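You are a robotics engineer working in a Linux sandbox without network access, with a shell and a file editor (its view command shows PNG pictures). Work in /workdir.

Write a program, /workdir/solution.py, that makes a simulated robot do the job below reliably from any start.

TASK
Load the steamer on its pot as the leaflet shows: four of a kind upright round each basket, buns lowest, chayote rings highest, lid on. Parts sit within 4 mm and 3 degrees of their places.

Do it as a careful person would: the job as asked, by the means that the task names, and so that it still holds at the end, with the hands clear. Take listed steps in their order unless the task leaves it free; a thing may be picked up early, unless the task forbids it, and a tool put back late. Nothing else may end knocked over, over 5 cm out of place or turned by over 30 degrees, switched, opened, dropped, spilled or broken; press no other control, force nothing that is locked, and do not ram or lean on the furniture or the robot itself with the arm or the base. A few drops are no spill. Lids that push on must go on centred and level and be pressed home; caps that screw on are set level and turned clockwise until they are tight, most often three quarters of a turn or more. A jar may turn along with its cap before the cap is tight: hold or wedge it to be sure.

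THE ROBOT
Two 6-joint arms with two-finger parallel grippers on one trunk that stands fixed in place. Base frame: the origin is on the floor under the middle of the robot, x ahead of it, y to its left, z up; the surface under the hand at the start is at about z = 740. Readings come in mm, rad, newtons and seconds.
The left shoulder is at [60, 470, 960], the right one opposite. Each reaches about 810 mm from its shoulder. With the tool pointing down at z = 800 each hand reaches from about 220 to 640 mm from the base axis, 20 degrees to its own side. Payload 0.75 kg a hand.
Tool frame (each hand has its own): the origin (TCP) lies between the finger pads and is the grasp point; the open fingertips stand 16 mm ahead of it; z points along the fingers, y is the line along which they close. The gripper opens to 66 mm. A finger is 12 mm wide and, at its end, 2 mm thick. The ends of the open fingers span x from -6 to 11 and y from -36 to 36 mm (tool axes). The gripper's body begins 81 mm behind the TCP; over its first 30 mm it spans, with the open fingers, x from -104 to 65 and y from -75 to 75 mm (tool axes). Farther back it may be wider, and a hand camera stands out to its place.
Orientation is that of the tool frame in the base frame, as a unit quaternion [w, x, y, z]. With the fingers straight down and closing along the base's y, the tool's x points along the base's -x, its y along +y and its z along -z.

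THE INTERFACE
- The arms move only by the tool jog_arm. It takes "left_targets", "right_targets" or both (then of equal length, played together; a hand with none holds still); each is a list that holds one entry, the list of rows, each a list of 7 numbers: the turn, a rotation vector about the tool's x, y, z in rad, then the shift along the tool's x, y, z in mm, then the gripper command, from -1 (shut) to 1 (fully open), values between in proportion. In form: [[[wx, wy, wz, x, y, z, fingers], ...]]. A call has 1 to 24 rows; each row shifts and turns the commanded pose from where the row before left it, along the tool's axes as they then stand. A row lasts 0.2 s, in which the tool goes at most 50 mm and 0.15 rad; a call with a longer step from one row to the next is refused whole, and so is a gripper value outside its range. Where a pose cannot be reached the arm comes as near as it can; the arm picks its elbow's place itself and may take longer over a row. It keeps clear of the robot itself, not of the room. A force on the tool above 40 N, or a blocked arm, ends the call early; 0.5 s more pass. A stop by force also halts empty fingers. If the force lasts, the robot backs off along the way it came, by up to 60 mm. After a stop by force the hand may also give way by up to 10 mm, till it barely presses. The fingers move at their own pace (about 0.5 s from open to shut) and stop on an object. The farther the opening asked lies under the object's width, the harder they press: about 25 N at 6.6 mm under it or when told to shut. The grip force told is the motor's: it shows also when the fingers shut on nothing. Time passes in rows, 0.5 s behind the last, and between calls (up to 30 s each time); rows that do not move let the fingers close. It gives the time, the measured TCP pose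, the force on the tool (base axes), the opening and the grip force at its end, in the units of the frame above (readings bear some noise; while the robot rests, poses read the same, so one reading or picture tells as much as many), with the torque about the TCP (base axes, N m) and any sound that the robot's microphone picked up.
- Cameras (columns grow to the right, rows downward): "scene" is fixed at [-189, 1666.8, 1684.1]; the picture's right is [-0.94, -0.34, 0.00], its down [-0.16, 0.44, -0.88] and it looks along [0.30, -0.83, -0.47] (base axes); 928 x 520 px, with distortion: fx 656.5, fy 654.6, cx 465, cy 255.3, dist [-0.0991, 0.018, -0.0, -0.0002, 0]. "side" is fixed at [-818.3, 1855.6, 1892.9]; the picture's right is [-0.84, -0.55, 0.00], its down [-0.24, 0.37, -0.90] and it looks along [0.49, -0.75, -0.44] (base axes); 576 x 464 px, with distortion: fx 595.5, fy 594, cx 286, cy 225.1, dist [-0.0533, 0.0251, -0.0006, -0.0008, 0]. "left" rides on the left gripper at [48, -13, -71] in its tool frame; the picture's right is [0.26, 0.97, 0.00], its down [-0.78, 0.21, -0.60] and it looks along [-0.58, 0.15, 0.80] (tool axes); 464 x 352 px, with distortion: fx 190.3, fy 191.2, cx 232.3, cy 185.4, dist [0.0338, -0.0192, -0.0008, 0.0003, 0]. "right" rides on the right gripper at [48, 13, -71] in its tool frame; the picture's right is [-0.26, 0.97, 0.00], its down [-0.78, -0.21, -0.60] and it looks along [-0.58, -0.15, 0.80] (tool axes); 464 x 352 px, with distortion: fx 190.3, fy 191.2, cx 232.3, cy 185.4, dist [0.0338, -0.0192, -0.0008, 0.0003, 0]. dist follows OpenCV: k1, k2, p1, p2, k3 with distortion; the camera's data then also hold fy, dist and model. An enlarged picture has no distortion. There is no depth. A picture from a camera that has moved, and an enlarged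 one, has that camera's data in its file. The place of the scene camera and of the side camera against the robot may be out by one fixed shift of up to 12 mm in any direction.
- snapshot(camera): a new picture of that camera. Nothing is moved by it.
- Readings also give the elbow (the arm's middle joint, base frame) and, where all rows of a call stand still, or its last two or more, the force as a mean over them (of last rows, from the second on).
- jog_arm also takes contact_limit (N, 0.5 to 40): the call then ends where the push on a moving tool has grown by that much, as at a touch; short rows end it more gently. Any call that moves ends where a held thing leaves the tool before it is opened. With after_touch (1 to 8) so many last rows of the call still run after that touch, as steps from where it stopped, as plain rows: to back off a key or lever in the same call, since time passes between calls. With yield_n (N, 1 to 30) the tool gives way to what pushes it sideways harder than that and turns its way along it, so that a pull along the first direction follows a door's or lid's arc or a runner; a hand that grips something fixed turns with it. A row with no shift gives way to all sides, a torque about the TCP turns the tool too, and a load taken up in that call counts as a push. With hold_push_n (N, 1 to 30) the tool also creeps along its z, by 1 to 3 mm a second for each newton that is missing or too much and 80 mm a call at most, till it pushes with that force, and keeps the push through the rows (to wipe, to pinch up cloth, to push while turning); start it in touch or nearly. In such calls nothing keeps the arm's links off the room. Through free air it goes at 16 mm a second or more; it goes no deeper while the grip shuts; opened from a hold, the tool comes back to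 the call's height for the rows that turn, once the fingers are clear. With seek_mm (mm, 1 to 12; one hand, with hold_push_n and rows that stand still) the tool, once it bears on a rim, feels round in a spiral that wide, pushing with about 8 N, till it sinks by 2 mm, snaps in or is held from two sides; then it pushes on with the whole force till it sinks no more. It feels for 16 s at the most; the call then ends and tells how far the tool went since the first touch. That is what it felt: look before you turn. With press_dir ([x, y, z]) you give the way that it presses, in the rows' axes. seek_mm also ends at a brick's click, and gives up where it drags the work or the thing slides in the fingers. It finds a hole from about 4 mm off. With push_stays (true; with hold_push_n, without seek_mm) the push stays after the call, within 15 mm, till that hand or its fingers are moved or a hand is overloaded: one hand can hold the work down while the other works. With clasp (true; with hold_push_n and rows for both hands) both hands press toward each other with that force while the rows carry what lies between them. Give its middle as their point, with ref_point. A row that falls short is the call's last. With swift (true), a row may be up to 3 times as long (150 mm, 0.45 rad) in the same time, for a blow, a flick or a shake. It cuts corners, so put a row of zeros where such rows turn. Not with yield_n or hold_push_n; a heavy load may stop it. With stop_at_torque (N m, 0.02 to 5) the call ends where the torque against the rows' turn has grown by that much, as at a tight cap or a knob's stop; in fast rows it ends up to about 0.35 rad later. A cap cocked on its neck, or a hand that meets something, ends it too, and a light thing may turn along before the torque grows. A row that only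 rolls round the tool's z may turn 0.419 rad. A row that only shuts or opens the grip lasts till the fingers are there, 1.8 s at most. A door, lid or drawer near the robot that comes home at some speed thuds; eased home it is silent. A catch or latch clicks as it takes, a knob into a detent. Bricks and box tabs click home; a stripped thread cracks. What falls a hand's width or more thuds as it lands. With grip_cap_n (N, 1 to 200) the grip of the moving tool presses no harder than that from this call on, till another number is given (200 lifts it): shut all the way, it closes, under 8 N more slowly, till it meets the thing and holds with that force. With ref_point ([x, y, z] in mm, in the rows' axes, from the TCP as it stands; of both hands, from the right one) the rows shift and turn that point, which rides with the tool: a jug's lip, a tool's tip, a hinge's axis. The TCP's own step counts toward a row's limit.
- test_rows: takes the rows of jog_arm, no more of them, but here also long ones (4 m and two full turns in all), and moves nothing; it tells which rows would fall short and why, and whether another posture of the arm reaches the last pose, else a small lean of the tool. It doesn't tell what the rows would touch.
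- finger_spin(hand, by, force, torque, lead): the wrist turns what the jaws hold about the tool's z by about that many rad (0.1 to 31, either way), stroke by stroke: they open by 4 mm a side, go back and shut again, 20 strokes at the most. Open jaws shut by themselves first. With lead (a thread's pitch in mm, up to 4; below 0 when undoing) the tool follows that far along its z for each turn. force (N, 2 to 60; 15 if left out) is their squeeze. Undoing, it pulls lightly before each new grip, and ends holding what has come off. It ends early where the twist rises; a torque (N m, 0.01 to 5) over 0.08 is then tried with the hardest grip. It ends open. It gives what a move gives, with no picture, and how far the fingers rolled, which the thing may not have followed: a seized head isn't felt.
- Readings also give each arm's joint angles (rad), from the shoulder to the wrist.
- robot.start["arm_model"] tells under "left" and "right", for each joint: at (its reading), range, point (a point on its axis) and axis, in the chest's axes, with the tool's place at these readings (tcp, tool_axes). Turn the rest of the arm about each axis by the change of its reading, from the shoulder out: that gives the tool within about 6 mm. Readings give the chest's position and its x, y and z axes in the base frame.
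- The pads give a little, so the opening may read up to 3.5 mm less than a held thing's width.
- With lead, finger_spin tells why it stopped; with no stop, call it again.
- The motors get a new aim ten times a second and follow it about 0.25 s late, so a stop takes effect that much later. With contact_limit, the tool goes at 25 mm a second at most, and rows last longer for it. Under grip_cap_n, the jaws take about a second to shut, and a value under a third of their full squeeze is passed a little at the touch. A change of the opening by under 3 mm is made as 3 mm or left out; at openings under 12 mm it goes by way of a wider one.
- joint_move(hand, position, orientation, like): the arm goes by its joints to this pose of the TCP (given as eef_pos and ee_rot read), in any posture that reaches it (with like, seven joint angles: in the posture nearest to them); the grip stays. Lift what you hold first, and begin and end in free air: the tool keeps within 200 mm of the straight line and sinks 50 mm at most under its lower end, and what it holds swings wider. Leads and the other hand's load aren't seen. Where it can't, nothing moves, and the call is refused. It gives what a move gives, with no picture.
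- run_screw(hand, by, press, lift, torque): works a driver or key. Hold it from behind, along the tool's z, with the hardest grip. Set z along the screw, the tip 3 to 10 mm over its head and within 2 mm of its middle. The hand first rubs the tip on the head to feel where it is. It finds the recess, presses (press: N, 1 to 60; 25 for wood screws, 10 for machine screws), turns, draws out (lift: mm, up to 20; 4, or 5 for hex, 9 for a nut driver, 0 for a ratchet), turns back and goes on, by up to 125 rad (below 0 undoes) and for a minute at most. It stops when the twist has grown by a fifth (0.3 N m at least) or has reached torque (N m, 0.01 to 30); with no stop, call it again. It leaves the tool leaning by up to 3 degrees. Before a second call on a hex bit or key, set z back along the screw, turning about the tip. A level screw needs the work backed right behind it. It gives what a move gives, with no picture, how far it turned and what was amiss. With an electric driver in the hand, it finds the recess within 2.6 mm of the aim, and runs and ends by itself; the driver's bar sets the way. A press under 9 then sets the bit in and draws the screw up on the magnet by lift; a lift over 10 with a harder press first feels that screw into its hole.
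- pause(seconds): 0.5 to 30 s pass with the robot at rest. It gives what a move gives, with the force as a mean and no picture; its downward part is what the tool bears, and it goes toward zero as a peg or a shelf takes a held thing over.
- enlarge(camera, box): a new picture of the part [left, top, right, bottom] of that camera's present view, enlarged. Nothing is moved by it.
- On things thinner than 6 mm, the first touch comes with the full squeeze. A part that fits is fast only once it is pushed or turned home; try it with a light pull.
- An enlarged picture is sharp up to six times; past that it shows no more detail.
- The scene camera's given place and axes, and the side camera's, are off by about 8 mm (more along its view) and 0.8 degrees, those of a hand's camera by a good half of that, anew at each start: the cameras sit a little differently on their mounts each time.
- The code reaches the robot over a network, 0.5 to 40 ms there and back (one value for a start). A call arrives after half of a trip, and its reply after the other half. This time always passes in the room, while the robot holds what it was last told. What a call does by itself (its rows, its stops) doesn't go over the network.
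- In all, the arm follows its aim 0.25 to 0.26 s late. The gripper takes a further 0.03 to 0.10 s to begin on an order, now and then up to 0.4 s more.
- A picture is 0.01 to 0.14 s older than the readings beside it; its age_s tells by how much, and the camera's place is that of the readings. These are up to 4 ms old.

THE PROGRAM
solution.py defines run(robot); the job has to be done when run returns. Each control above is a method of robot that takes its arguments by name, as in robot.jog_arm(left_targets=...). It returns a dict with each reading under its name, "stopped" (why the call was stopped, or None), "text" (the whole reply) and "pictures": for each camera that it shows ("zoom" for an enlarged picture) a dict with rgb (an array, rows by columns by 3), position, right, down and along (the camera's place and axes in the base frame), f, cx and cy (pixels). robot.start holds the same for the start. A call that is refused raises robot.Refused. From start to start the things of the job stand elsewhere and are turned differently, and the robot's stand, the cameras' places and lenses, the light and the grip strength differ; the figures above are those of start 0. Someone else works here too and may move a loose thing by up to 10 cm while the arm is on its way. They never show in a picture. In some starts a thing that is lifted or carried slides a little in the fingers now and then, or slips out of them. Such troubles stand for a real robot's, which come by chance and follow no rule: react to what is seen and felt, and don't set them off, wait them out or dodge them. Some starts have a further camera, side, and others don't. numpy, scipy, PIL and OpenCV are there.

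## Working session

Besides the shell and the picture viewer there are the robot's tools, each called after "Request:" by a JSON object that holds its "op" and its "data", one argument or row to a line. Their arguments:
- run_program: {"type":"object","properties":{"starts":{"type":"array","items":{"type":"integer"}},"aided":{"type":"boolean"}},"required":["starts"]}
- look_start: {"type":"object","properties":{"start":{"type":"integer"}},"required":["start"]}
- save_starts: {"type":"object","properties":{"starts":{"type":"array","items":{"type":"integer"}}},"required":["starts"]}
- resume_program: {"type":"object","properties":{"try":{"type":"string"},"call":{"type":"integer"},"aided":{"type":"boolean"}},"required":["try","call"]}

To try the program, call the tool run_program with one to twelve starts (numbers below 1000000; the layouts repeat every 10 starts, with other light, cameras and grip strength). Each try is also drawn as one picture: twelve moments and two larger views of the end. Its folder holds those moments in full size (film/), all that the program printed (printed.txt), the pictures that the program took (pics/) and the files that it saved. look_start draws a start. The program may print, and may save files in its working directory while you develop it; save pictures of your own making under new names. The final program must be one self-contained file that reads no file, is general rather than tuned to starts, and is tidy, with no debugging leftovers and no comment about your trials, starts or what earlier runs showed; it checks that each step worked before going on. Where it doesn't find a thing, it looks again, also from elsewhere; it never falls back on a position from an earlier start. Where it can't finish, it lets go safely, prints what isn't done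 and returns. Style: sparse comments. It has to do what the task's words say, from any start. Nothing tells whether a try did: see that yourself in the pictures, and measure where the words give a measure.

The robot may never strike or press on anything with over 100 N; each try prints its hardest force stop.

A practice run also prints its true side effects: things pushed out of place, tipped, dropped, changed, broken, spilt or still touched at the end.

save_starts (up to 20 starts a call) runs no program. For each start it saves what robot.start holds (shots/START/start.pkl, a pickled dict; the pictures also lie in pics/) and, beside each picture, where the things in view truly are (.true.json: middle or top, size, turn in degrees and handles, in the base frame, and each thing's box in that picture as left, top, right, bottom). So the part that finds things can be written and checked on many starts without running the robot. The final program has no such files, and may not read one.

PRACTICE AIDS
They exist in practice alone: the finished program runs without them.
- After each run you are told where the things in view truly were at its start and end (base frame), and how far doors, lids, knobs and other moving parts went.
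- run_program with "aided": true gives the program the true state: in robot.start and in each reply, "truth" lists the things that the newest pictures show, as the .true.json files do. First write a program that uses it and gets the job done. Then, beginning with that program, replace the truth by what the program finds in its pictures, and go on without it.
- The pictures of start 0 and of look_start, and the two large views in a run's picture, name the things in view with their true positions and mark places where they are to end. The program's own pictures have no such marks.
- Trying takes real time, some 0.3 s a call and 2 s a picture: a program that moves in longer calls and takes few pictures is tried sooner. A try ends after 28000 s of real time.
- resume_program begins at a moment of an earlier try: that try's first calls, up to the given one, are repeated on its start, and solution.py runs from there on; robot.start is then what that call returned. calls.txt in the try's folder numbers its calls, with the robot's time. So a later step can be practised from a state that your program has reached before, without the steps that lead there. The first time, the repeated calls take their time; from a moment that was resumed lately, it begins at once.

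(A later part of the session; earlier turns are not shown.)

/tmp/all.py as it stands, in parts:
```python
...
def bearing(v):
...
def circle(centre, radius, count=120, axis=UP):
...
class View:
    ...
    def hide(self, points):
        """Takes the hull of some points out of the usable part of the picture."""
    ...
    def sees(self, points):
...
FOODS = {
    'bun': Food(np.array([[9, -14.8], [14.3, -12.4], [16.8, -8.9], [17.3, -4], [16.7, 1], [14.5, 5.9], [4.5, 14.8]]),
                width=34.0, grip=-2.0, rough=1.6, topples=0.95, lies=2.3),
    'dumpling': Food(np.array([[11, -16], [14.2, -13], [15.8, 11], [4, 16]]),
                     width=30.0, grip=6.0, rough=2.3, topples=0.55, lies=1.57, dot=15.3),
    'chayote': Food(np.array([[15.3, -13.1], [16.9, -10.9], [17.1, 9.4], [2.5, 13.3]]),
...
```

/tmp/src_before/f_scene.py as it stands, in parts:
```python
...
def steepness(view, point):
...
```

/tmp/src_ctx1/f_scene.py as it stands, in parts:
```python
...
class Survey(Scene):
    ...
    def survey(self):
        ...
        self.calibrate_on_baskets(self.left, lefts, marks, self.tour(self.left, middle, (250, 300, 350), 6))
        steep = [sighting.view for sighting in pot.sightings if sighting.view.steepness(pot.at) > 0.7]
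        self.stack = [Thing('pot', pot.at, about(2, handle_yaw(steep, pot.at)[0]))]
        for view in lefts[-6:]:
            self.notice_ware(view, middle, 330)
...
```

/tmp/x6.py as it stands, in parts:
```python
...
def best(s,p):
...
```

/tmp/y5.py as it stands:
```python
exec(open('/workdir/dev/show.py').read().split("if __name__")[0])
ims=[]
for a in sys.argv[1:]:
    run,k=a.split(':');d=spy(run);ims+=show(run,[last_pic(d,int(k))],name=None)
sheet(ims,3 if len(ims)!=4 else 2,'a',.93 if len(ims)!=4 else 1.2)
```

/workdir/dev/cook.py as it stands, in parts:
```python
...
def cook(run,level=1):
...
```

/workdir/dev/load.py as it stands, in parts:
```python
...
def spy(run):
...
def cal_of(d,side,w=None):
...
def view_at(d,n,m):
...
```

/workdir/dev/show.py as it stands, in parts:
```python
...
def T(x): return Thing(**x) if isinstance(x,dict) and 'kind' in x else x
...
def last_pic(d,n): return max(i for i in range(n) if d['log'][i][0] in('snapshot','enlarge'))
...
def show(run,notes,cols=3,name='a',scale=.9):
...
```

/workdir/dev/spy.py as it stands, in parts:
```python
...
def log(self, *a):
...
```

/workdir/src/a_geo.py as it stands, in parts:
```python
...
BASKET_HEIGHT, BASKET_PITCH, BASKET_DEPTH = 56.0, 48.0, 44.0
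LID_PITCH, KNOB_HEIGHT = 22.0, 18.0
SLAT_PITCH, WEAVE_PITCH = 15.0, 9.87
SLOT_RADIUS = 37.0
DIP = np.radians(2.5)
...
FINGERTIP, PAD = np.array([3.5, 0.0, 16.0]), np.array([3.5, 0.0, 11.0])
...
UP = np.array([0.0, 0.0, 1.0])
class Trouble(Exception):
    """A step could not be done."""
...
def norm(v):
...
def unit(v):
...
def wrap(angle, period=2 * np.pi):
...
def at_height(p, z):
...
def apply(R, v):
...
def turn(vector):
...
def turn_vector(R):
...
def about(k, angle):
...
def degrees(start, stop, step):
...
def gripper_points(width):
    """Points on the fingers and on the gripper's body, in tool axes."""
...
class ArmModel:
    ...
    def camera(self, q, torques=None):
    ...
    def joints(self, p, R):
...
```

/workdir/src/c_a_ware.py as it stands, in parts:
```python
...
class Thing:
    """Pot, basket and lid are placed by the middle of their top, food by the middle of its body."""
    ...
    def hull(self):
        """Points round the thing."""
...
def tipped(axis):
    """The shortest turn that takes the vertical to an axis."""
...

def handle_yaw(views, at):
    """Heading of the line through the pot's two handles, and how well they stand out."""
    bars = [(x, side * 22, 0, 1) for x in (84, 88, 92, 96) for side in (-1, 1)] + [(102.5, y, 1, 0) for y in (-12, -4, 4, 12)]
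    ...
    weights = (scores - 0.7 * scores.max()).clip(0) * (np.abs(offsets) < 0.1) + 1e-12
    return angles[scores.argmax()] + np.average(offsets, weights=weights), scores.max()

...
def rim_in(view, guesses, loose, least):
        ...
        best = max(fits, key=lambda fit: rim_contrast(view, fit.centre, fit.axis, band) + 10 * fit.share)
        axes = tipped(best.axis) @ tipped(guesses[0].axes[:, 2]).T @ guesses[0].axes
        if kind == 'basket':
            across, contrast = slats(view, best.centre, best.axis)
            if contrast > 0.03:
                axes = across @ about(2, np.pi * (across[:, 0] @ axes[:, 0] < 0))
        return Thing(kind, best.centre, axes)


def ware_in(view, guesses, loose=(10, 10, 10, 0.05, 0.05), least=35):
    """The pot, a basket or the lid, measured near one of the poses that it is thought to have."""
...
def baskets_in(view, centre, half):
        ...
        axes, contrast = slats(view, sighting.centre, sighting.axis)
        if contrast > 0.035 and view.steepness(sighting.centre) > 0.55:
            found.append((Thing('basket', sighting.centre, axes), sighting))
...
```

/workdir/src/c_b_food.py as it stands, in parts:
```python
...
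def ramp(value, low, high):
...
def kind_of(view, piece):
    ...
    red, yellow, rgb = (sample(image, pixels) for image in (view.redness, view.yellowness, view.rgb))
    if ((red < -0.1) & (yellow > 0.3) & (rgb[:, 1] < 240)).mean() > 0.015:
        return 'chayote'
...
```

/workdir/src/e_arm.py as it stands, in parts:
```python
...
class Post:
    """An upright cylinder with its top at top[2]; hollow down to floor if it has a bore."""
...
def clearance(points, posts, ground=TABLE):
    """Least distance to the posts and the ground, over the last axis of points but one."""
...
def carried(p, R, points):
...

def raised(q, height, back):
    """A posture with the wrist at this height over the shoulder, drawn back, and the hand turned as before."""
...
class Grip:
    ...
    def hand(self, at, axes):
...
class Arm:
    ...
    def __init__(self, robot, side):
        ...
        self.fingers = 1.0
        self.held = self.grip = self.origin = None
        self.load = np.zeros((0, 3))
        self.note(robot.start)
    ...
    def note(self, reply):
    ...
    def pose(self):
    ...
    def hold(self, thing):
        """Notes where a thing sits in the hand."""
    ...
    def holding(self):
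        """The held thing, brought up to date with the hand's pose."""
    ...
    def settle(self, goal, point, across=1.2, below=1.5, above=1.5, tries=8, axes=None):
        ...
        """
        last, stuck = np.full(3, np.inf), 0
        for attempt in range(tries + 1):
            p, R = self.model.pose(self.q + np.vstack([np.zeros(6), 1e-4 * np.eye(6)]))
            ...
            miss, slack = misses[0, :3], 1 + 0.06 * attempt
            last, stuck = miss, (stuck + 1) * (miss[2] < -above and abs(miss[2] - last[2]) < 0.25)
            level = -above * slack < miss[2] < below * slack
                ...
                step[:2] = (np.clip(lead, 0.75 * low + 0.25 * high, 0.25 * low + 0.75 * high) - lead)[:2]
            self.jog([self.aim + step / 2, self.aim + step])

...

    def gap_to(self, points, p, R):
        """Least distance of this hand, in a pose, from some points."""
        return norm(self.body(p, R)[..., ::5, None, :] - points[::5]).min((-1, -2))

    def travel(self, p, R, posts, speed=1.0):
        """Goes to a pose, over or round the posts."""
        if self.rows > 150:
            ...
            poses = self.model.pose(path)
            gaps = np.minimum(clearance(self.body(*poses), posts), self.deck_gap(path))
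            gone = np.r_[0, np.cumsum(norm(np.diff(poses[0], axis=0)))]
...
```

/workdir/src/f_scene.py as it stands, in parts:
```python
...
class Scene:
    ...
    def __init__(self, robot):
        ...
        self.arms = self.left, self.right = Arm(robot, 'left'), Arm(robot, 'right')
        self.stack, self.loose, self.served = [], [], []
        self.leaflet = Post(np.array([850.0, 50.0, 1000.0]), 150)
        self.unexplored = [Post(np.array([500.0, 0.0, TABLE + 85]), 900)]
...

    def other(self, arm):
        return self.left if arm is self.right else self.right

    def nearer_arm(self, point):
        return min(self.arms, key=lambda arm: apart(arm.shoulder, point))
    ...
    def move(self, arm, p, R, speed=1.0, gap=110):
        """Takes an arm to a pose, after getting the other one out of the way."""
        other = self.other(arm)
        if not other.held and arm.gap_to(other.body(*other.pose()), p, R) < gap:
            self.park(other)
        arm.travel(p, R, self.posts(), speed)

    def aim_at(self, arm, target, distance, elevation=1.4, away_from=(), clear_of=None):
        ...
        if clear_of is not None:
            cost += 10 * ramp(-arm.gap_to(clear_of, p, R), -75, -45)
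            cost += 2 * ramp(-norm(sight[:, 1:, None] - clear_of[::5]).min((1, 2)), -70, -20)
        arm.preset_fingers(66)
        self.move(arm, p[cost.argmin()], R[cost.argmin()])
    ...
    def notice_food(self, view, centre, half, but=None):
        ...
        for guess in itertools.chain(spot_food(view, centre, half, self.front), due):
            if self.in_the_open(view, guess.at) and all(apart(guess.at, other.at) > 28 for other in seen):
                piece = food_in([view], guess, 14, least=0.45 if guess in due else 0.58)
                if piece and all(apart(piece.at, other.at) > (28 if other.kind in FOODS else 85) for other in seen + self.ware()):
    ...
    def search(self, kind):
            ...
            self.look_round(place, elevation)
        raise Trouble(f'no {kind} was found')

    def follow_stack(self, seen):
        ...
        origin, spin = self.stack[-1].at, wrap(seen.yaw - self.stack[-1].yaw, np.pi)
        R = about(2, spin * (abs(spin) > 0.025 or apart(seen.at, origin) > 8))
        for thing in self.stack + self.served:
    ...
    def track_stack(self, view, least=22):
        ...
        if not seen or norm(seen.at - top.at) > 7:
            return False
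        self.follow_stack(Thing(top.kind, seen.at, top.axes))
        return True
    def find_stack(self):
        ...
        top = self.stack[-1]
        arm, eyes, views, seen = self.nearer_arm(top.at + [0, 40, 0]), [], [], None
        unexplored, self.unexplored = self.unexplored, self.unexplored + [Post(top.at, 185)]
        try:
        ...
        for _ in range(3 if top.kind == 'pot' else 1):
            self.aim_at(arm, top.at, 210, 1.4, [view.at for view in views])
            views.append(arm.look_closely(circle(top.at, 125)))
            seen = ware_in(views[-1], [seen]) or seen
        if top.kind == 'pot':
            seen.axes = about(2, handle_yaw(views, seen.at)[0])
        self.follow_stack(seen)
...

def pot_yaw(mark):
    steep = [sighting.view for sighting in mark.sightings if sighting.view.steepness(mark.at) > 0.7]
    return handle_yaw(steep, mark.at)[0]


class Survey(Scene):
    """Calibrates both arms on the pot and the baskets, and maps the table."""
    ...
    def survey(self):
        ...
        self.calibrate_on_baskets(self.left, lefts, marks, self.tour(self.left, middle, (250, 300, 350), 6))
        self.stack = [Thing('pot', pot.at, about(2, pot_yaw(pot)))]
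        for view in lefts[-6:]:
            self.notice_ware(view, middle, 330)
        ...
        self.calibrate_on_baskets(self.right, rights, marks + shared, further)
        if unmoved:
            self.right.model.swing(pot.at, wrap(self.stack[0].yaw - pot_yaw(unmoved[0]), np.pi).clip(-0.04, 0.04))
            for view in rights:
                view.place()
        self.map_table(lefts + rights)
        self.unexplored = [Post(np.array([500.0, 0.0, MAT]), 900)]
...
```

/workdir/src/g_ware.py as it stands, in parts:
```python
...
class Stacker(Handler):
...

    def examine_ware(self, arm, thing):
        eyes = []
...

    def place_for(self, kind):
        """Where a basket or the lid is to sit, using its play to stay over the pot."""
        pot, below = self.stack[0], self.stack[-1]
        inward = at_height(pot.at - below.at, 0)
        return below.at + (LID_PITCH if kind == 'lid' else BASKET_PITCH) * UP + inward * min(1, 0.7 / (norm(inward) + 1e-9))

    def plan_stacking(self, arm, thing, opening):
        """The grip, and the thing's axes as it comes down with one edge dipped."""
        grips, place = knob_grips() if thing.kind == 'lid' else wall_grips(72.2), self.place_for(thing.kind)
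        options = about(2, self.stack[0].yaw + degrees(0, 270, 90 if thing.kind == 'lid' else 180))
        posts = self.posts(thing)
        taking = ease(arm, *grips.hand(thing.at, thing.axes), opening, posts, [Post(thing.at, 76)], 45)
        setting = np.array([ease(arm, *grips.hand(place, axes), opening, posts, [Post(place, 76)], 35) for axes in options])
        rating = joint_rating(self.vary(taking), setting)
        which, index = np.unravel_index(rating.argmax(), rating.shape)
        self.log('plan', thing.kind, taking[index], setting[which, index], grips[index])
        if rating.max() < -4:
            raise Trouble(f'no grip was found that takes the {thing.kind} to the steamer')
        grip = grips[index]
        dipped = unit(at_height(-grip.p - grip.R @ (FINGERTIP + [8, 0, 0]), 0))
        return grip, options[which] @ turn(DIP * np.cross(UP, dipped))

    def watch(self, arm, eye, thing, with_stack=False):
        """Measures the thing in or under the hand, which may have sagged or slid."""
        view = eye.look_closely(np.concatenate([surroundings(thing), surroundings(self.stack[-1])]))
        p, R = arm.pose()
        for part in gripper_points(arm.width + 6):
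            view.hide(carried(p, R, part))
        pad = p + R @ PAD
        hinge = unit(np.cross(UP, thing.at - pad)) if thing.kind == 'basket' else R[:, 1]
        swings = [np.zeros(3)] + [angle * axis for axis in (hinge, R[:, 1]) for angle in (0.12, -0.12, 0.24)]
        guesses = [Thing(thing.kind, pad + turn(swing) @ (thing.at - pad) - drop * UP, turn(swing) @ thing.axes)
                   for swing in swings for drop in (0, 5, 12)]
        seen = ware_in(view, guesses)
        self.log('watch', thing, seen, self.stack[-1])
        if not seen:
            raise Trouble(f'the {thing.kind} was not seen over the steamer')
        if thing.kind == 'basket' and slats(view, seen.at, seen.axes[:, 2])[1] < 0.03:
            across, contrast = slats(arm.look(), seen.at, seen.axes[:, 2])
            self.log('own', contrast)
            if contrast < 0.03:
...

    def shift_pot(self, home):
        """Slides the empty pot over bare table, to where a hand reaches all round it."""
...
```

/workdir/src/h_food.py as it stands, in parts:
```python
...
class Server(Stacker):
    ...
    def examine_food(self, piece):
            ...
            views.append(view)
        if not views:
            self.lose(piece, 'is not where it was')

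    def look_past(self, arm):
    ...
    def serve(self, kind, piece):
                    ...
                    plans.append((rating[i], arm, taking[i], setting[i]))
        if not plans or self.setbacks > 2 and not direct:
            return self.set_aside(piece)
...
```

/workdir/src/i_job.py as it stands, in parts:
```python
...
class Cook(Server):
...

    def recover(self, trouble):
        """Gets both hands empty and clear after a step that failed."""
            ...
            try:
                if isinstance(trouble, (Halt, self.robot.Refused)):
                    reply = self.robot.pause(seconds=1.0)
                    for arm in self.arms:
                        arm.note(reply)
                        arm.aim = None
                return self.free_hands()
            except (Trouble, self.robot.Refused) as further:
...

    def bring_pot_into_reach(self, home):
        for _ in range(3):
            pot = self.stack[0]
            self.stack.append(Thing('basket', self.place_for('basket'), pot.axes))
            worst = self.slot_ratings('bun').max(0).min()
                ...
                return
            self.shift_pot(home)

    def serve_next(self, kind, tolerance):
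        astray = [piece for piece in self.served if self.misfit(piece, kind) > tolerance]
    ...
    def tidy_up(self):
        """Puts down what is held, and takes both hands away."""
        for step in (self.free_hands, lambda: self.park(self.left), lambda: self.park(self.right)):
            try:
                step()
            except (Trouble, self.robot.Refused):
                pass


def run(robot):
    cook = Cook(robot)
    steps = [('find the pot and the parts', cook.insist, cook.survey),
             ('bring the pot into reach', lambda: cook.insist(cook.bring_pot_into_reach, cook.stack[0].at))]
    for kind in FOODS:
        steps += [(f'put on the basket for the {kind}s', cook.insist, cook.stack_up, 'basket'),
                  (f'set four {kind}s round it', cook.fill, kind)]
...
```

```bash
cd /workdir; python3 - <<'E'
def sub(p,*pairs):
    s=open(p).read()
    for a,b in pairs:
        assert s.count(a)==1,(p,a,s.count(a));s=s.replace(a,b)
    open(p,'w').write(s)
sub('src/c_b_food.py',("if ((red < -0.1) & (yellow > 0.3) & (rgb[:, 1] < 240)).mean() > 0.015:","if ((red < -0.075) & (yellow > 0.3) & (rgb[:, 1] < 240)).mean() > 0.015:"))
sub('src/e_arm.py',
("def raised(q, height, back):",'''def gap_between(body, other):
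    return norm(body[..., ::4, None, :] - other[::4]).min((-1, -2))


def hidden_share(points, eye, body):
    """Share of the points that a body hides from an eye."""
    ways, offsets = unit(eye[..., None, :] - points), body[..., None, ::2, :] - points[:, None]
    along = apply(offsets, ways).clip(0)
    return (((offsets ** 2).sum(-1) - along ** 2).min(-1) < 25 ** 2).mean(-1)


def raised(q, height, back):'''),
("        self.held = self.grip = self.origin = None\n","        self.mate = self.held = self.grip = self.origin = None\n"),
("        last, stuck = np.full(3, np.inf), 0\n","        last, stuck, gain = np.zeros(3), 0, 1.0\n"),
("            last, stuck = miss, (stuck + 1)","            gain *= 0.6 if miss @ last < -0.5 * last @ last - 1 else 1\n            last, stuck = miss, (stuck + 1)"),
("self.jog([self.aim + step / 2, self.aim + step])","self.jog([self.aim + gain * step / 2, self.aim + gain * step])"),
('''    def gap_to(self, points, p, R):
        """Least distance of this hand, in a pose, from some points."""
        return norm(self.body(p, R)[..., ::5, None, :] - points[::5]).min((-1, -2))

''','''    def gap_to_mate(self, p, R):
        return gap_between(self.body(p, R), self.mate.body(*self.mate.pose()))

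'''),
('"""Goes to a pose, over or round the posts."""','"""Goes to a pose, over or round the posts and the other hand."""'),
("gaps = np.minimum(clearance(self.body(*poses), posts), self.deck_gap(path))","gaps = np.min([clearance(self.body(*poses), posts), self.deck_gap(path), self.gap_to_mate(*poses) - 25], 0)"),
)
sub('src/f_scene.py',
("        self.stack, self.loose, self.served = [], [], []\n","        self.left.mate, self.right.mate = self.right, self.left\n        self.stack, self.loose, self.served, self.phantoms = [], [], [], []\n"),
('''    def other(self, arm):
        return self.left if arm is self.right else self.right

''',''),
('''        other = self.other(arm)
        if not other.held and arm.gap_to(other.body(*other.pose()), p, R) < gap:
            self.park(other)
''','''        way = np.linspace(arm.q, arm.model.joints(p, R), 9)[3 if gap > 50 else -1:]
        if not arm.mate.held and arm.gap_to_mate(*arm.model.pose(way)).min() < gap:
            self.park(arm.mate)
'''),
('''            cost += 10 * ramp(-arm.gap_to(clear_of, p, R), -75, -45)
            cost += 2 * ramp(-norm(sight[:, 1:, None] - clear_of[::5]).min((1, 2)), -70, -20)
''','''            cost += 10 * ramp(-gap_between(arm.body(p, R), clear_of), -75, -45) + 10 * hidden_share(circle(target, 72, 12), eye, clear_of)
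'''),
('''            if self.in_the_open(view, guess.at) and all(apart(guess.at, other.at) > 28 for other in seen):
''','''            doubts = sum(apart(guess.at, place) < 25 for place in self.phantoms)
            if doubts < 2 and self.in_the_open(view, guess.at) and all(apart(guess.at, other.at) > 28 for other in seen):
'''),
('''        raise Trouble(f'no {kind} was found')
''','''        self.phantoms, self.unsure, self.setbacks = [], True, self.setbacks + 3
        raise Trouble(f'no {kind} was found')
'''),
)
s=open('src/g_ware.py').read()
a=s.index("    def examine_ware(");b=s.index("    def shift_pot(")
s=s[:a]+'''    def place_for(self, kind):
        """Where a basket or the lid is to sit, using its play to stay over the pot."""
        pot, below = self.stack[0], self.stack[-1]
        inward = at_height(pot.at - below.at, 0)
        return below.at + (LID_PITCH if kind == 'lid' else BASKET_PITCH) * UP + inward * min(1, 0.7 / (norm(inward) + 1e-9))

    def seated(self, thing):
        """The pose that a free thing over the stack may have sunk into, if any."""
        place = self.place_for(thing.kind)
        return [Thing(thing.kind, place, about(2, thing.yaw))] if apart(thing.at, place) < 30 else []

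    def examine_ware(self, arm, thing):
        eyes = []
        for _ in range(2):
            self.aim_at(arm, thing.at, 200, 1.3, eyes)
            view = arm.look_closely(surroundings(thing))
            eyes.append(view.at)
            seen = ware_in(view, [thing] + self.seated(thing))
            if seen:
                thing.at, thing.axes = seen.at, seen.axes
                return
            self.seek(thing, lambda: self.notice_ware(arm.look(), thing.at, 200))
        self.lose(thing, 'is not where it was')

    def plan_stacking(self, arm, thing, opening):
        """The grip, and the thing's axes as it comes down with one edge dipped."""
        grips, place = knob_grips() if thing.kind == 'lid' else wall_grips(72.2), self.place_for(thing.kind)
        dipped = unit((-grips.p - grips.R @ (FINGERTIP + [8, 0, 0])) * [1, 1, 0])
        yaws = self.stack[0].yaw + degrees(0, 270, 90 if thing.kind == 'lid' else 180)
        options = about(2, yaws)[:, None] @ turn(DIP * np.cross(UP, dipped))
        posts, eye = self.posts(thing), place + 190 * unit(at_height(arm.mate.shoulder - place, 0)) + 170 * UP
        taking = ease(arm, *grips.hand(thing.at, thing.axes), opening, posts, [Post(thing.at, 76)], 45)
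        setting = np.array([ease(arm, *grips.hand(place, axes), opening, posts, [Post(place, 76)], 35) for axes in options])
        p, R = (part[setting > -9] for part in grips.hand(place, options))
        hindrance = np.zeros(setting.shape)
        hindrance[setting > -9] = (3 * (1.15 - arm.model.joints(p, R)[:, 2]).clip(0)
                                   + 6 * hidden_share(circle(place, 72, 12), eye, arm.body(p, R, 10)))
        rating = joint_rating(self.vary(taking), setting)
        which, index = np.unravel_index((rating - hindrance).argmax(), rating.shape)
        self.log('plan', thing.kind, taking[index], setting[which, index], hindrance[which, index], grips[index])
        if rating[which, index] < -4:
            raise Trouble(f'no grip was found that takes the {thing.kind} to the steamer')
        return grips[index], options[which, index]

    def view_of_stack(self, arm, *things):
        """The other camera's view of the stack's top and of the things, without the hand."""
        view = arm.mate.look_closely(np.concatenate([surroundings(thing) for thing in (self.stack[-1], *things)]))
        for part in gripper_points(arm.width + 6):
            view.hide(carried(*arm.pose(), part))
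        return view

    def watch(self, arm, thing):
        """Measures the thing in or under the hand, which may have sagged or slid."""
        view, (p, R) = self.view_of_stack(arm, thing), arm.pose()
        pad = p + R @ PAD
        hinge = unit(np.cross(UP, thing.at - pad)) if thing.kind == 'basket' else R[:, 1]
        swings = [np.zeros(3)] + [angle * axis for axis in (hinge, R[:, 1]) for angle in (0.12, -0.12, 0.24)]
        guesses = [Thing(thing.kind, pad + turn(swing) @ (thing.at - pad) - drop * UP, turn(swing) @ thing.axes)
                   for swing in swings for drop in (0, 8)]
        seen = ware_in(view, guesses if arm.held else self.seated(thing) + guesses)
        self.log('watch', thing, seen, self.stack[-1])
        if seen and thing.kind == 'basket' and slats(view, seen.at, seen.axes[:, 2])[1] < SLAT_CONTRAST:
            seen = along_slats(arm.look(), seen)
            self.log('own', seen)
        if not seen:
            self.watched_from.append(view.at)
            raise Trouble(f'the {thing.kind} was not seen over the steamer')
        thing.at, thing.axes = seen.at, seen.axes
        if arm.held:
            arm.hold(thing)
        return thing

    def approach(self, arm, axes):
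        """Carries the held thing to the stack, which is measured while the thing is still beside it."""
        place = self.place_for(arm.held.kind)
        way = unit(at_height(arm.shoulder - place, 0))
        arm.travel(*arm.grip.hand(place + 45 * UP + 150 * way, axes), self.posts(), 0.7)
        view = self.view_of_stack(arm)
        view.hide(arm.holding().hull())
        before = self.stack[-1].at
        if not self.track_stack(view):
            self.watched_from.append(view.at)
            raise Trouble('the steamer is not where it was')
        self.log('rim2', self.stack[-1].at - before)
        arm.line(*arm.grip.hand(place + 45 * UP + 15 * way, axes), 0.5)
        self.watch(arm, arm.holding())

    def seat(self, arm, axes):
        """Lowers the held thing until its foot is inside the rim below."""
        kind = arm.held.kind
        depth = BASKET_HEIGHT if kind == 'basket' else LID_PITCH + 8
        seat = self.place_for(kind) - depth * UP

        def steer(height, *tolerances):
            foot = arm.grip.point - depth * arm.grip.R[2]
            return arm.settle(seat + height * UP, foot, *tolerances, axes=axes @ arm.grip.R)

        def misfit():
            held = self.watch(arm, arm.holding())
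            return held.at - depth * held.axes[:, 2] - seat, turn_vector(held.axes @ axes.T)

        for _ in range(6):
            arm.line(*arm.grip.hand(seat + 20 * UP + depth * axes[:, 2], axes), 0.25)
            if norm(misfit()[1]) > 0.03:
                continue
            for _ in range(3):
                steer(14, 0.7, 2.0, 2.0)
                shift, spin = misfit()
                if norm(shift[:2]) < 1.1 and abs(spin[2]) < 0.016:
                    break
            self.log('over', shift, np.degrees(spin))
            for height, across in ((9, 1.0), (4, 2.0)):
                miss = steer(height, across, 2.5, 1.0, 4)
                self.log('step', miss, arm.reply['left_ft_force'])
            shift, spin = misfit()
            self.log('in', shift, np.degrees(spin), np.degrees(arm.held.tilt))
            if norm(shift[:2]) < 2.6 and shift[2] < 5.8 and arm.held.tilt < 0.075 and abs(spin[2]) < 0.025:
                return
        raise Trouble(f'the {kind} did not go into the rim below')

    def stack_up(self, kind):
        arm = self.left
        askew = [thing for thing in self.loose if thing.kind == kind and apart(thing.at, self.stack[-1].at) < 60]
        thing, opening = askew[0] if askew else self.search(kind), 38 if kind == 'lid' else 22
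        self.examine_ware(arm, thing)
        grip, axes = self.plan_stacking(arm, thing, opening)
        if askew:
            self.park(arm)
        clear_of = arm.body(*grip.hand(self.place_for(kind) + 25 * UP, axes), 10)
        self.aim_at(arm.mate, self.stack[-1].at + 55 * UP, 240, 0.72, self.watched_from, clear_of)
        if not askew and not self.track_stack(self.view_of_stack(arm)):
            self.watched_from.append(arm.mate.model.camera(arm.mate.q)[0])
            self.find_stack()
            raise Trouble('the steamer has been moved')
        self.take(arm, thing, *grip.hand(thing.at, thing.axes), opening, 45)
        arm.rise(35 if askew else 85)
        self.approach(arm, axes)
        self.seat(arm, axes)
        self.leave(arm, opening, 45, self.loose)
        self.watch(arm, thing)
        off, spin = thing.at - self.place_for(kind), wrap(thing.yaw - self.stack[0].yaw, np.pi / 2)
        self.log('done', kind, off, np.degrees(thing.tilt), np.degrees(spin))
        if abs(off[2]) > 2.5 or thing.tilt > 0.03 or abs(spin) > 0.03 or apart(thing.at, self.stack[0].at) > 3.2:
            raise Trouble(f'the {kind} does not sit right')
        self.loose.remove(thing)
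        self.stack.append(Thing(kind, thing.at, about(2, thing.yaw)))
        self.served.clear()
        self.watched_from.clear()

'''+s[b:]
open('src/g_ware.py','w').write(s)
sub('src/a_geo.py',("SLAT_PITCH, WEAVE_PITCH = 15.0, 9.87\n","SLAT_PITCH, SLAT_CONTRAST, WEAVE_PITCH = 15.0, 0.045, 9.87\n"))
sub('src/c_a_ware.py',
("def handle_yaw(",'''def along_slats(view, basket):
    """The basket turned to where the view shows its slats, if it shows them."""
    across, contrast = slats(view, basket.at, basket.axes[:, 2])
    if contrast >= SLAT_CONTRAST:
        return Thing('basket', basket.at, across @ about(2, np.pi * (across[:, 0] @ basket.axes[:, 0] < 0)))


def handle_yaw('''),
('''        axes = tipped(best.axis) @ tipped(guesses[0].axes[:, 2]).T @ guesses[0].axes
        if kind == 'basket':
            across, contrast = slats(view, best.centre, best.axis)
            if contrast > 0.03:
                axes = across @ about(2, np.pi * (across[:, 0] @ axes[:, 0] < 0))
        return Thing(kind, best.centre, axes)
''','''        seen = Thing(kind, best.centre, tipped(best.axis) @ tipped(guesses[0].axes[:, 2]).T @ guesses[0].axes)
        return kind == 'basket' and along_slats(view, seen) or seen
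'''),
("if contrast > 0.035 and view.steepness","if contrast > SLAT_CONTRAST and view.steepness"))
sub('src/h_food.py',("""        if not views:
            self.lose(piece""","""        if not views:
            self.phantoms.append(piece.at)
            self.lose(piece"""),("self.setbacks > 2 and not direct","self.setbacks > 1 and not direct"))
sub('src/i_job.py',("""                raise
            return False""","""                raise
            if self.setbacks > 2:
                self.tidy_up()
            return False"""),
("""        for step in (self.free_hands, lambda: self.park(self.left), lambda: self.park(self.right)):
            try:
                step()
            except (Trouble, self.robot.Refused):
                pass
""","""        for arm in 2 * self.arms:
            try:
                self.free_hands()
                self.park(arm)
            except (Trouble, self.robot.Refused):
                self.take_stock()
"""),
("""                if isinstance(trouble, (Halt, self.robot.Refused)):
                    reply = self.robot.pause(seconds=1.0)
                    for arm in self.arms:
                        arm.note(reply)
                        arm.aim = None
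""","""                if isinstance(trouble, (Halt, self.robot.Refused)):
                    self.take_stock()
"""),
("    def recover(self",'''    def take_stock(self):
        """Reads both arms anew, since a stop takes away their aims."""
        reply = self.robot.pause(seconds=1.0)
        for arm in self.arms:
            arm.note(reply)
            arm.aim = None

    def recover(self'''))
E
grep -n "gap_to(\|self.other" src/*.py; dev/build.sh spy
cat > /tmp/y8.py <<'E'
exec(open('/workdir/dev/show.py').read().split("if __name__")[0])
SLAT_CONTRAST=0
_s=slats;C=[]
def slats(*a):
    r=_s(*a);C.append((a[1],r[1]));return r
for run in sorted(glob.glob('/workdir/runs/020_*')):
    run=run.split('/')[-1];d=spy(run);M={s:cal_of(d,s) for s in('left','right')};w=[n for n in d['notes'] if n[1]=='world'][0];good=[];bad=[]
    B=[T(x) for x in w[3] if x['kind']=='basket'];mid=at_height(T(w[2][0]).at+[0,330,0],806)
    for n in range(1,w[0]):
        if d['log'][n][0]=='snapshot':
            v=view_at(d,n,M[d['log'][n][1]['camera']]);C.clear();baskets_in(v,mid,330)
            for at,c in C:
                if v.steepness(at)>.55: (good if min(apart(at,b.at) for b in B)<15 else bad).append(c)
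    print(run,len(good),(100*np.sort(good)[:6]).round(1),'bad',(100*np.sort(bad)[::-1][:5]).round(1))
E
time python3 /tmp/y8.py
```

```text
2321 solution.py
020_start0 17 [ 6.   7.4  8.8 12.4 16.  18.5] bad [0.9 0.8 0.3]
020_start1 18 [ 2.6  5.9  6.7  7.7  8.9 10. ] bad []
020_start2 21 [1.9 2.9 4.6 5.5 6.7 7.3] bad [0.9 0.9 0.8 0.6 0.6]
020_start3 19 [1.3 2.9 6.3 6.4 8.9 9. ] bad [0.6 0.4 0.3]
020_start4 19 [1.9 2.  2.2 4.  5.8 6.7] bad [1.]
020_start5 24 [0.6 3.8 4.7 5.1 5.9 6.7] bad [0.4]
020_start6 24 [1.5 3.4 4.  5.4 6.9 7.5] bad [0.6 0.5 0.4]
020_start7 21 [2.3 4.1 4.2 6.2 7.1 8.5] bad [0.5]
020_start8 25 [ 6.   6.7  8.   8.6 10.1 10.8] bad []
020_start9 17 [1.1 2.9 5.4 6.1 6.2 8.9] bad []
real	0m56.182s
user	1m20.112s
sys	0m1.597s
```

```bash
cd /workdir; sed -i 's/15.0, 0.045, 9.87/15.0, 0.04, 9.87/' src/a_geo.py; cat > /tmp/y9.py <<'E'
exec(open('/workdir/dev/show.py').read().split("if __name__")[0])
np.set_printoptions(precision=1)
SE={'020':[-.55,.7,-.42,1.83,-1.14,-.7,.19,-1.1,.25,.54],'017':[-.43,.87,-.29,1.39,-.63,-.37,0,0,.16,.53]}
for run in sorted(glob.glob('/workdir/runs/020_*')):
    run=run.split('/')[-1];d=spy(run);M={s:cal_of(d,s) for s in('left','right')};w=[n for n in d['notes'] if n[1]=='world'][0];pot=T(w[2][0])
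    W=[n for n in d['notes'] if n[1]=='watch'][0];bel=T(W[4]);out={'left':[],'right':[],'eye':[]}
    for n in range(1,W[0]):
        if d['log'][n][0] in('snapshot','enlarge'):
            tt=d['log'][n][2].get('truth');tt=tt['things'] if isinstance(tt,dict) else tt
            t=[t for t in tt if 'pot' in t['name']]
            if not t: continue
            true=t[0];side=d['log'][n][1]['camera'];v=view_at(d,n,M[side]);P=pot if n<w[0] else bel
            if not v.sees(circle(P.at,72,24)).mean()>.6 or v.steepness(P.at)<.55: continue
            s=ware_in(v,[Thing('pot',P.at,np.eye(3))],(6,6,2,.003,.003),22)
            if not s: continue
            a,sc=handle_yaw([v],s.at);out[side if n<w[0] else 'eye'].append('%+.1f%s'%(wrap(np.degrees(a)-true['yaw'],180),'' if v.steepness(P.at)>.7 else '*'))
    print(run,'bel-true %+.1f'%wrap(np.degrees(bel.yaw)-true['yaw'],180),'slat err %+.1f'%SE[run[:3]][int(run[-1])],'|',' | '.join(k[0]+' '+' '.join(x) for k,x in out.items()))
E
time python3 /tmp/y9.py; python3 dev/ev.py '020_*' | grep -v food | cut -c1-220
```

```text
020_start0 bel-true -0.2 slat err -0.6 | l -0.5 +0.3 +0.4 -0.9 +0.7 -0.2 +0.4 -0.2 | r -0.3 -0.4 -0.5 -0.3 +0.2 +0.1 -0.3 -25.5 -0.4 -0.0 -1.0* | e -0.5
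020_start1 bel-true +1.0 slat err +0.7 | l +1.8 +1.3* +0.4 +0.5 -1.0* +1.4 +0.3 +1.2 | r +0.9 +1.8 +3.1 -0.3 +0.4 +1.6 +1.3 +1.3 -2.2 +2.0* +6.5* | e +9.6 +2.0* +24.1 +48.1
020_start2 bel-true -0.3 slat err -0.4 | l -0.1 -1.7 +1.1 -2.9* -0.3 -0.6 -0.2 +0.0 | r -0.2 +0.1 -2.1 -3.0 -4.8 +1.6 -0.2 -0.2 +0.9 +0.7 | e +13.1
020_start3 bel-true -0.5 slat err +1.8 | l -0.1 -0.6 -3.7* -0.8 -0.9 +24.1 -0.9 -0.1 | r +2.1 -1.8 -1.3* -1.5 -1.5 -1.6 -1.6 -1.4 -3.1 +2.2* +3.6 | e -1.1
020_start4 bel-true -0.4 slat err -1.1 | l -0.4 -2.0 +0.8 -0.3 -0.9 -2.0 -0.7 +0.4 | r -0.5 +2.0* -3.5* -4.3* -4.5* +2.7* +2.0* -27.4* +1.1* -0.1 | e +12.0
020_start5 bel-true -0.2 slat err -0.7 | l -0.7 -0.3 +0.4 -0.0 -0.3 +1.7* -0.2 -0.3 +0.3* | r -0.4 +0.7 -0.4 +0.2 +1.3 -0.7 -0.3 -0.3 -0.1 -0.1* | e +0.2
020_start6 bel-true +1.6 slat err +0.2 | l +0.1 -0.6* +0.1 +0.1 +0.6 +0.2* +0.2 -0.6 +1.0* | r +1.2 -1.6 +31.1 -0.3 -0.0 -2.9 +1.2 +0.4 +1.4 +10.2 +0.4* | e +0.9 +0.5 +0.4 +1.0* +25.9 +35.6
020_start7 bel-true -0.3 slat err -1.1 | l -0.2 +0.7 -0.7 -0.4 -0.1 -0.0 -0.0 +1.0 | r -0.9 +0.4 -0.2 -0.2 +0.1 -0.7 -1.0 -1.2* -0.3 -0.8 -1.4* | e +0.1
020_start8 bel-true +0.4 slat err +0.2 | l +7.0 +0.6 +0.8 +0.2 +0.2 +0.5 +0.6 +0.2 | r +0.3 +1.1 +0.1 +0.5 +0.6 +0.6 +0.4 +0.3 +0.4 +0.5* | e +0.6
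020_start9 bel-true +0.6 slat err +0.5 | l -0.0 +0.2 +1.1 +0.5 +1.4* +1.3 +1.0 -0.3 | r +0.4 +1.3 +1.1* +1.4 +0.8* +0.8 +0.4 -0.2 +0.3 +1.0* | e +0.7 +0.1* +0.4*
020_start0 B1 true [0 0] +0 bel [-0.1  0.6] +0.2 | B2 true [0 0] +0 bel [-0.1  0.3] +0.0 | B3 true [1 0] +0 bel [0.5 0.3] -0.1 | B4 true ? +0 bel [ 0.6 -0.1] +0.3
020_start1 
020_start2 B1 true [-1  0] -1 bel [0.6 0.1] +0.6 | B2 true [-2  1] +0 bel [-0.1  0.5] -0.1 | B3 true [-2 -1] +1 bel [-0.2 -1.8] +0.3 | B4 true [-2 -1] +1 bel [-0.5 -1.3] +0.4
020_start3 B1 true [0 0] -2 bel [-0.5 -0.1] -0.1 | B2 true [0 0] -2 bel [-0.4 -0.2] +0.1 | B3 true [2 1] -2 bel [ 0.7 -0.3] -0.1 | B4 true ? +0 bel [0.2 0.2] -0.1
020_start4 B1 true [0 0] +0 bel [0.2 0.6] +0.0 | B2 true [ 0 -1] +1 bel [-0.5 -1.2] +0.3 | B3 true [-1 -1] +1 bel [-1.  -1.3] -0.2 | B4 true ? +0 bel [-1.3 -0.3] -0.1
020_start5 B1 true [-1 -1] +0 bel [-0.8 -0.2] +0.3 | B2 true [-1  0] +1 bel [-0.7  0.4] +0.4 | B3 true [1 0] +1 bel [ 0.8 -0.3] +0.4 | B4 true ? +0 bel [ 1.  -1.8] -0.2
020_start6 B1 true [0 0] +2 bel [0.4 0.5] +0.5 | B2 true [0 0] +1 bel [ 0.4 -0.7] +0.3 | B3 true [0 1] +2 bel [0.6 0.5] +0.1 | B4 true ? +0 bel [-0.   1.5] -0.6
020_start7 B1 true [0 0] +1 bel [-0.5 -0.2] +0.4 | B2 true [0 0] +1 bel [-0.3 -0.5] -0.0 | B3 true [0 2] +1 bel [-0.3  1.4] +0.2 | B4 true ? +0 bel [-0.8  0.7] +0.2
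020_start8 B1 true [ 0 -1] +0 bel [-0.3 -0.3] +0.1 | B2 true [ 0 -1] +0 bel [-0.5 -1.1] +0.1 | B3 true [ 0 -1] +1 bel [-0. -1.] +0.3 | B4 true ? +0 bel [ 0.8 -0.7] +0.1
020_start9 B1 true [ 0 -1] +0 bel [ 0.2 -0.8] -0.0 | B2 true [0 0] +0 bel [ 0.6 -0.4] +0.1 | B3 true [-1  0] +1 bel [ 0.2 -1.1] +0.8
real	0m16.968s
user	0m17.363s
sys	0m0.362s
```

```bash
cd /workdir; cat > /tmp/y10.py <<'E'
exec(open('/workdir/dev/show.py').read().split("if __name__")[0])
np.set_printoptions(precision=1)
for run in sorted(glob.glob('/workdir/runs/020_*')):
    run=run.split('/')[-1];d=spy(run);M={s:cal_of(d,s) for s in('left','right')};out={}
    for n in d['notes']:
        if n[1] in('left','check','done'):
            k=last_pic(d,n[0]);side=d['log'][k][1]['camera'];tops=[T(m[3]) for m in d['notes'] if m[1]=='watch' and m[0]<=n[0] and m[3]];top=tops[-1]
            if top.kind!='basket':continue
            tt=d['log'][k][2].get('truth');tt=tt['things'] if isinstance(tt,dict) else tt
            tt=[t for t in tt if 'basket' in t['name'] and norm(np.array(t['centre'])+28*UP-top.at)<20]
            if not tt: continue
            v=view_at(d,k,M[side]);s=ware_in(v,[Thing('basket',top.at,about(2,top.yaw))],(6,6,2,.003,.003),22) if n[1]!='done' else top
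            if not s: continue
            a,c=slats(v,s.at,s.axes[:,2]);a2,c=slats(v,s.at,UP)
            if c>.04: out.setdefault(n[1]+side[0],[]).append('%+.1f'%wrap(np.degrees(bearing(a[:,0]))-tt[0]['yaw'],90)+('/%+.1f(e%.0f t%.1f d%.0f)'%(wrap(np.degrees(bearing(a2[:,0]))-tt[0]['yaw'],90),np.degrees(np.arcsin(v.steepness(s.at))),np.degrees(s.tilt),norm(v.at-s.at)) if n[1]=='done' else ''))
    print(run,' | '.join(k+' '+' '.join(x[:6]) for k,x in out.items()))
E
time python3 /tmp/y10.py; python3 /tmp/y5.py 020_start3:102 020_start3:78 020_start6:72 020_start6:93
```

```text
020_start0 doner -0.1/-0.1(e41 t0.2 d245) -0.2/-0.2(e41 t0.0 d244) -0.3/-0.3(e36 t0.6 d245) | leftl +0.7 +0.9 +0.9 +1.3 -0.1 +0.7 | checkl +0.6 +1.0 +0.5
020_start1 doner +0.1/+0.6(e42 t2.3 d256)
020_start2 doner +0.1/-0.2(e41 t0.3 d246) -0.1/-0.2(e41 t0.1 d246) -0.4/-0.9(e41 t0.5 d243) -1.0/-0.9(e41 t0.2 d243) | leftl -0.3 +0.1 +0.5 +0.1 -0.1 +0.6 | checkl -0.0 -1.1 -1.0 -1.2 -1.0
020_start3 doner +1.2/+1.2(e42 t0.0 d244) +1.5/+1.1(e36 t0.6 d245) +2.3/+1.8(e36 t0.8 d282) | leftl -1.3 -1.2 -1.2 -1.3 -1.1 -0.9 | checkl -1.3 -1.0 -0.7 +0.4
020_start4 doner -0.6/-0.8(e41 t0.2 d245) -1.2/-1.2(e41 t0.1 d245) -1.7/-1.4(e36 t0.4 d244) | leftl -0.7 -0.1 -1.0 -0.7 -0.2 -0.5 | checkl -0.7 -0.7 -1.4 -1.0 -1.9 -1.8
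020_start5 doner -0.1/-0.1(e41 t0.0 d246) -0.6/-0.6(e41 t0.1 d246) -0.6/-0.5(e41 t0.3 d246) | leftl +0.2 +0.4 +0.1 +0.9 -1.0 +0.8 | checkl +0.0 -0.3 -0.3 -0.3 -0.3
020_start6 doner +0.1/+0.6(e42 t0.8 d282) +0.7/+0.5(e42 t0.3 d244) -0.4/-0.4(e41 t0.2 d247) | leftr +0.7 +0.6 +0.5 +1.1 +1.4 +1.3 | checkr +0.8 +0.6 +0.1 -0.1
020_start7 doner -1.2/-1.5(e37 t0.3 d246) -1.1/-1.4(e36 t0.3 d244) -1.1/-1.1(e41 t0.4 d244) | leftl -0.9 -0.7 -0.5 -0.6 -1.6 +1.9 | checkl -0.7 -1.2 -1.1
020_start8 doner +0.4/+0.3(e41 t0.1 d243) +0.6/+0.5(e41 t0.1 d244) -0.2/-0.1(e41 t0.2 d246) | leftl +0.8 +0.7 +0.5 +0.9 +0.2 -0.2 | leftr +0.8 +1.0 | checkl +0.4 +0.5 +0.1 -0.0
020_start9 doner +0.4/+0.3(e41 t0.6 d245) +0.7/+0.7(e40 t0.9 d242) +0.4/+0.5(e41 t0.7 d245) | leftr +0.4 +0.9 +0.2 +0.8 +0.9 +0.5 | checkr +0.4 +0.4
real	0m57.597s
user	1m35.695s
sys	0m2.771s
```

View /workdir/v/a.png

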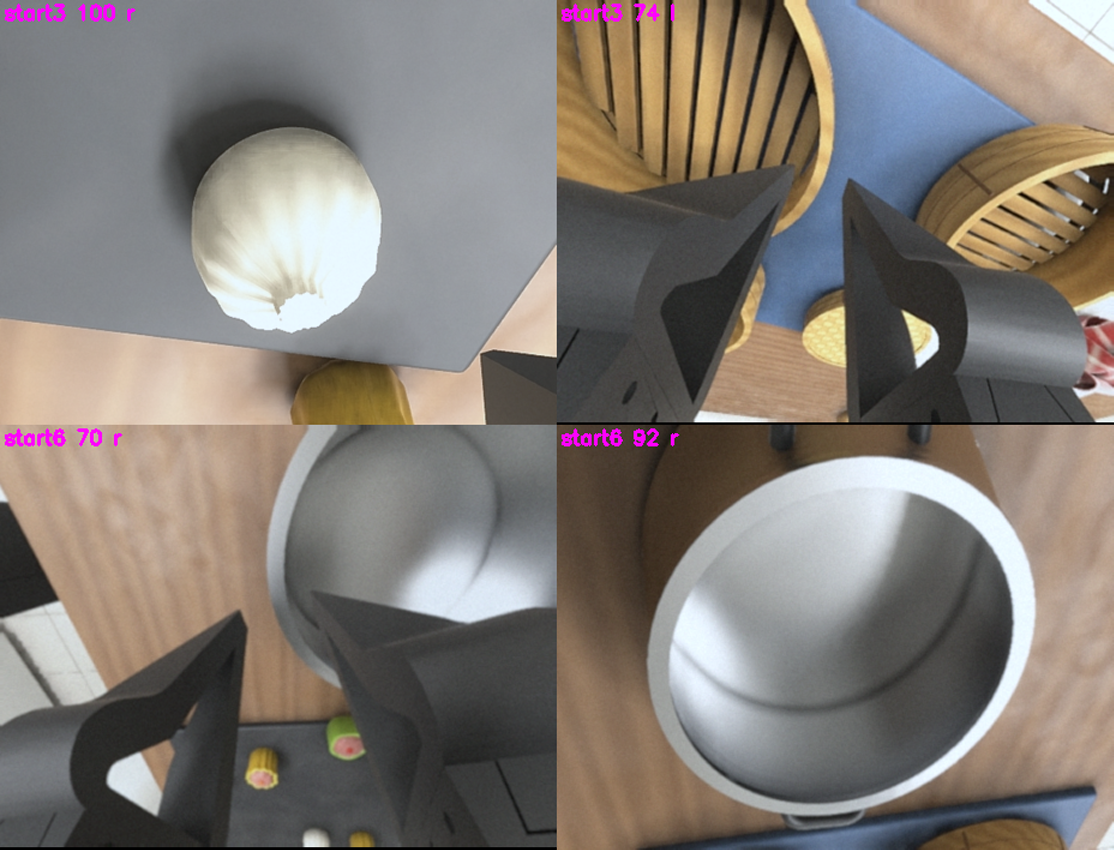

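```bash
cd /workdir; cat > dev/sub.py <<'E'
def sub(p,*pairs):
    p='/workdir/src/'+p;s=open(p).read()
    for a,b in pairs:
        assert s.count(a)==1,(p,a,s.count(a));s=s.replace(a,b)
    open(p,'w').write(s)
E
python3 - <<'E'
exec(open('dev/sub.py').read())
sub('f_scene.py',
("R = about(2, spin * (abs(spin) > 0.025 or apart(seen.at, origin) > 8))","R = about(2, spin * (abs(spin) > 0.025 or seen.kind == 'pot'))"),
("""        arm, eyes, views, seen = self.nearer_arm(top.at + [0, 40, 0]), [], [], None
""","""        arm = self.left if top.kind == 'pot' else self.nearer_arm(top.at + [0, 40, 0])
        eyes, views, seen = [], [], None
"""),
("""            self.aim_at(arm, top.at, 210, 1.4, [view.at for view in views])
""","""            self.aim_at(arm, top.at, 210, 1.5, [view.at for view in views[-1:]])
"""),
("""def pot_yaw(mark):
    steep = [sighting.view for sighting in mark.sightings if sighting.view.steepness(mark.at) > 0.7]
    return handle_yaw(steep, mark.at)[0]


""",""),
("""        self.stack = [Thing('pot', pot.at, about(2, pot_yaw(pot)))]
""","""        steep = [sighting.view for sighting in pot.sightings if sighting.view.steepness(pot.at) > 0.7]
        self.stack = [Thing('pot', pot.at, about(2, handle_yaw(steep, pot.at)))]
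"""),
("handle_yaw(views, seen.at)[0]","handle_yaw(views, seen.at)"),
("""        if unmoved:
            self.right.model.swing(pot.at, wrap(self.stack[0].yaw - pot_yaw(unmoved[0]), np.pi).clip(-0.04, 0.04))
            for view in rights:
                view.place()
""",""))
sub('c_a_ware.py',("two handles, and how well they stand out.","two handles."),
("np.average(offsets, weights=weights), scores.max()","np.average(offsets, weights=weights)"))
sub('g_ware.py',("""        self.watch(arm, arm.holding())

    def seat(""","""        held = self.watch(arm, arm.holding())
        own = held.kind == 'basket' and along_slats(arm.look(), held)
        if own:
            self.align_arms(np.clip(wrap(own.yaw - held.yaw, np.pi), -0.07, 0.07))
            held.axes = own.axes
            arm.hold(held)

    def align_arms(self, angle):
        \"\"\"Turns the right arm's world about the stack, so that both cameras agree on headings.\"\"\"
        pivot = self.stack[-1].at
        self.log('align', np.degrees(angle))
        self.right.model.swing(pivot, angle)
        for piece in self.loose:
            if piece.kind in FOODS:
                piece.at = pivot + about(2, angle) @ (piece.at - pivot)

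    def seat("""))
sub('i_job.py',("""    def bring_pot_into_reach(self, home):
        for _ in range(3):
            pot = self.stack[0]
""","""    def put_on_basket(self):
        for _ in range(3 if len(self.stack) == 1 else 0):
            pot = self.stack[0]
"""),
("""                return
            self.shift_pot(home)
""","""                break
            self.shift_pot()
        self.stack_up('basket')
"""),
("""    steps = [('find the pot and the parts', cook.insist, cook.survey),
             ('bring the pot into reach', lambda: cook.insist(cook.bring_pot_into_reach, cook.stack[0].at))]
""","""    steps = [('find the pot and the parts', cook.insist, cook.survey)]
"""),("cook.insist, cook.stack_up, 'basket'),","cook.insist, cook.put_on_basket),"))
E
grep -n "home" src/*.py
```

```text
src/g_ware.py:280:    def shift_pot(self, home):
src/g_ware.py:285:                + 20 * (apart(points, home) - 42).clip(0) + 1e4 * ((self.room < 84) | (points[:, 2] > POT_RIM)))
```

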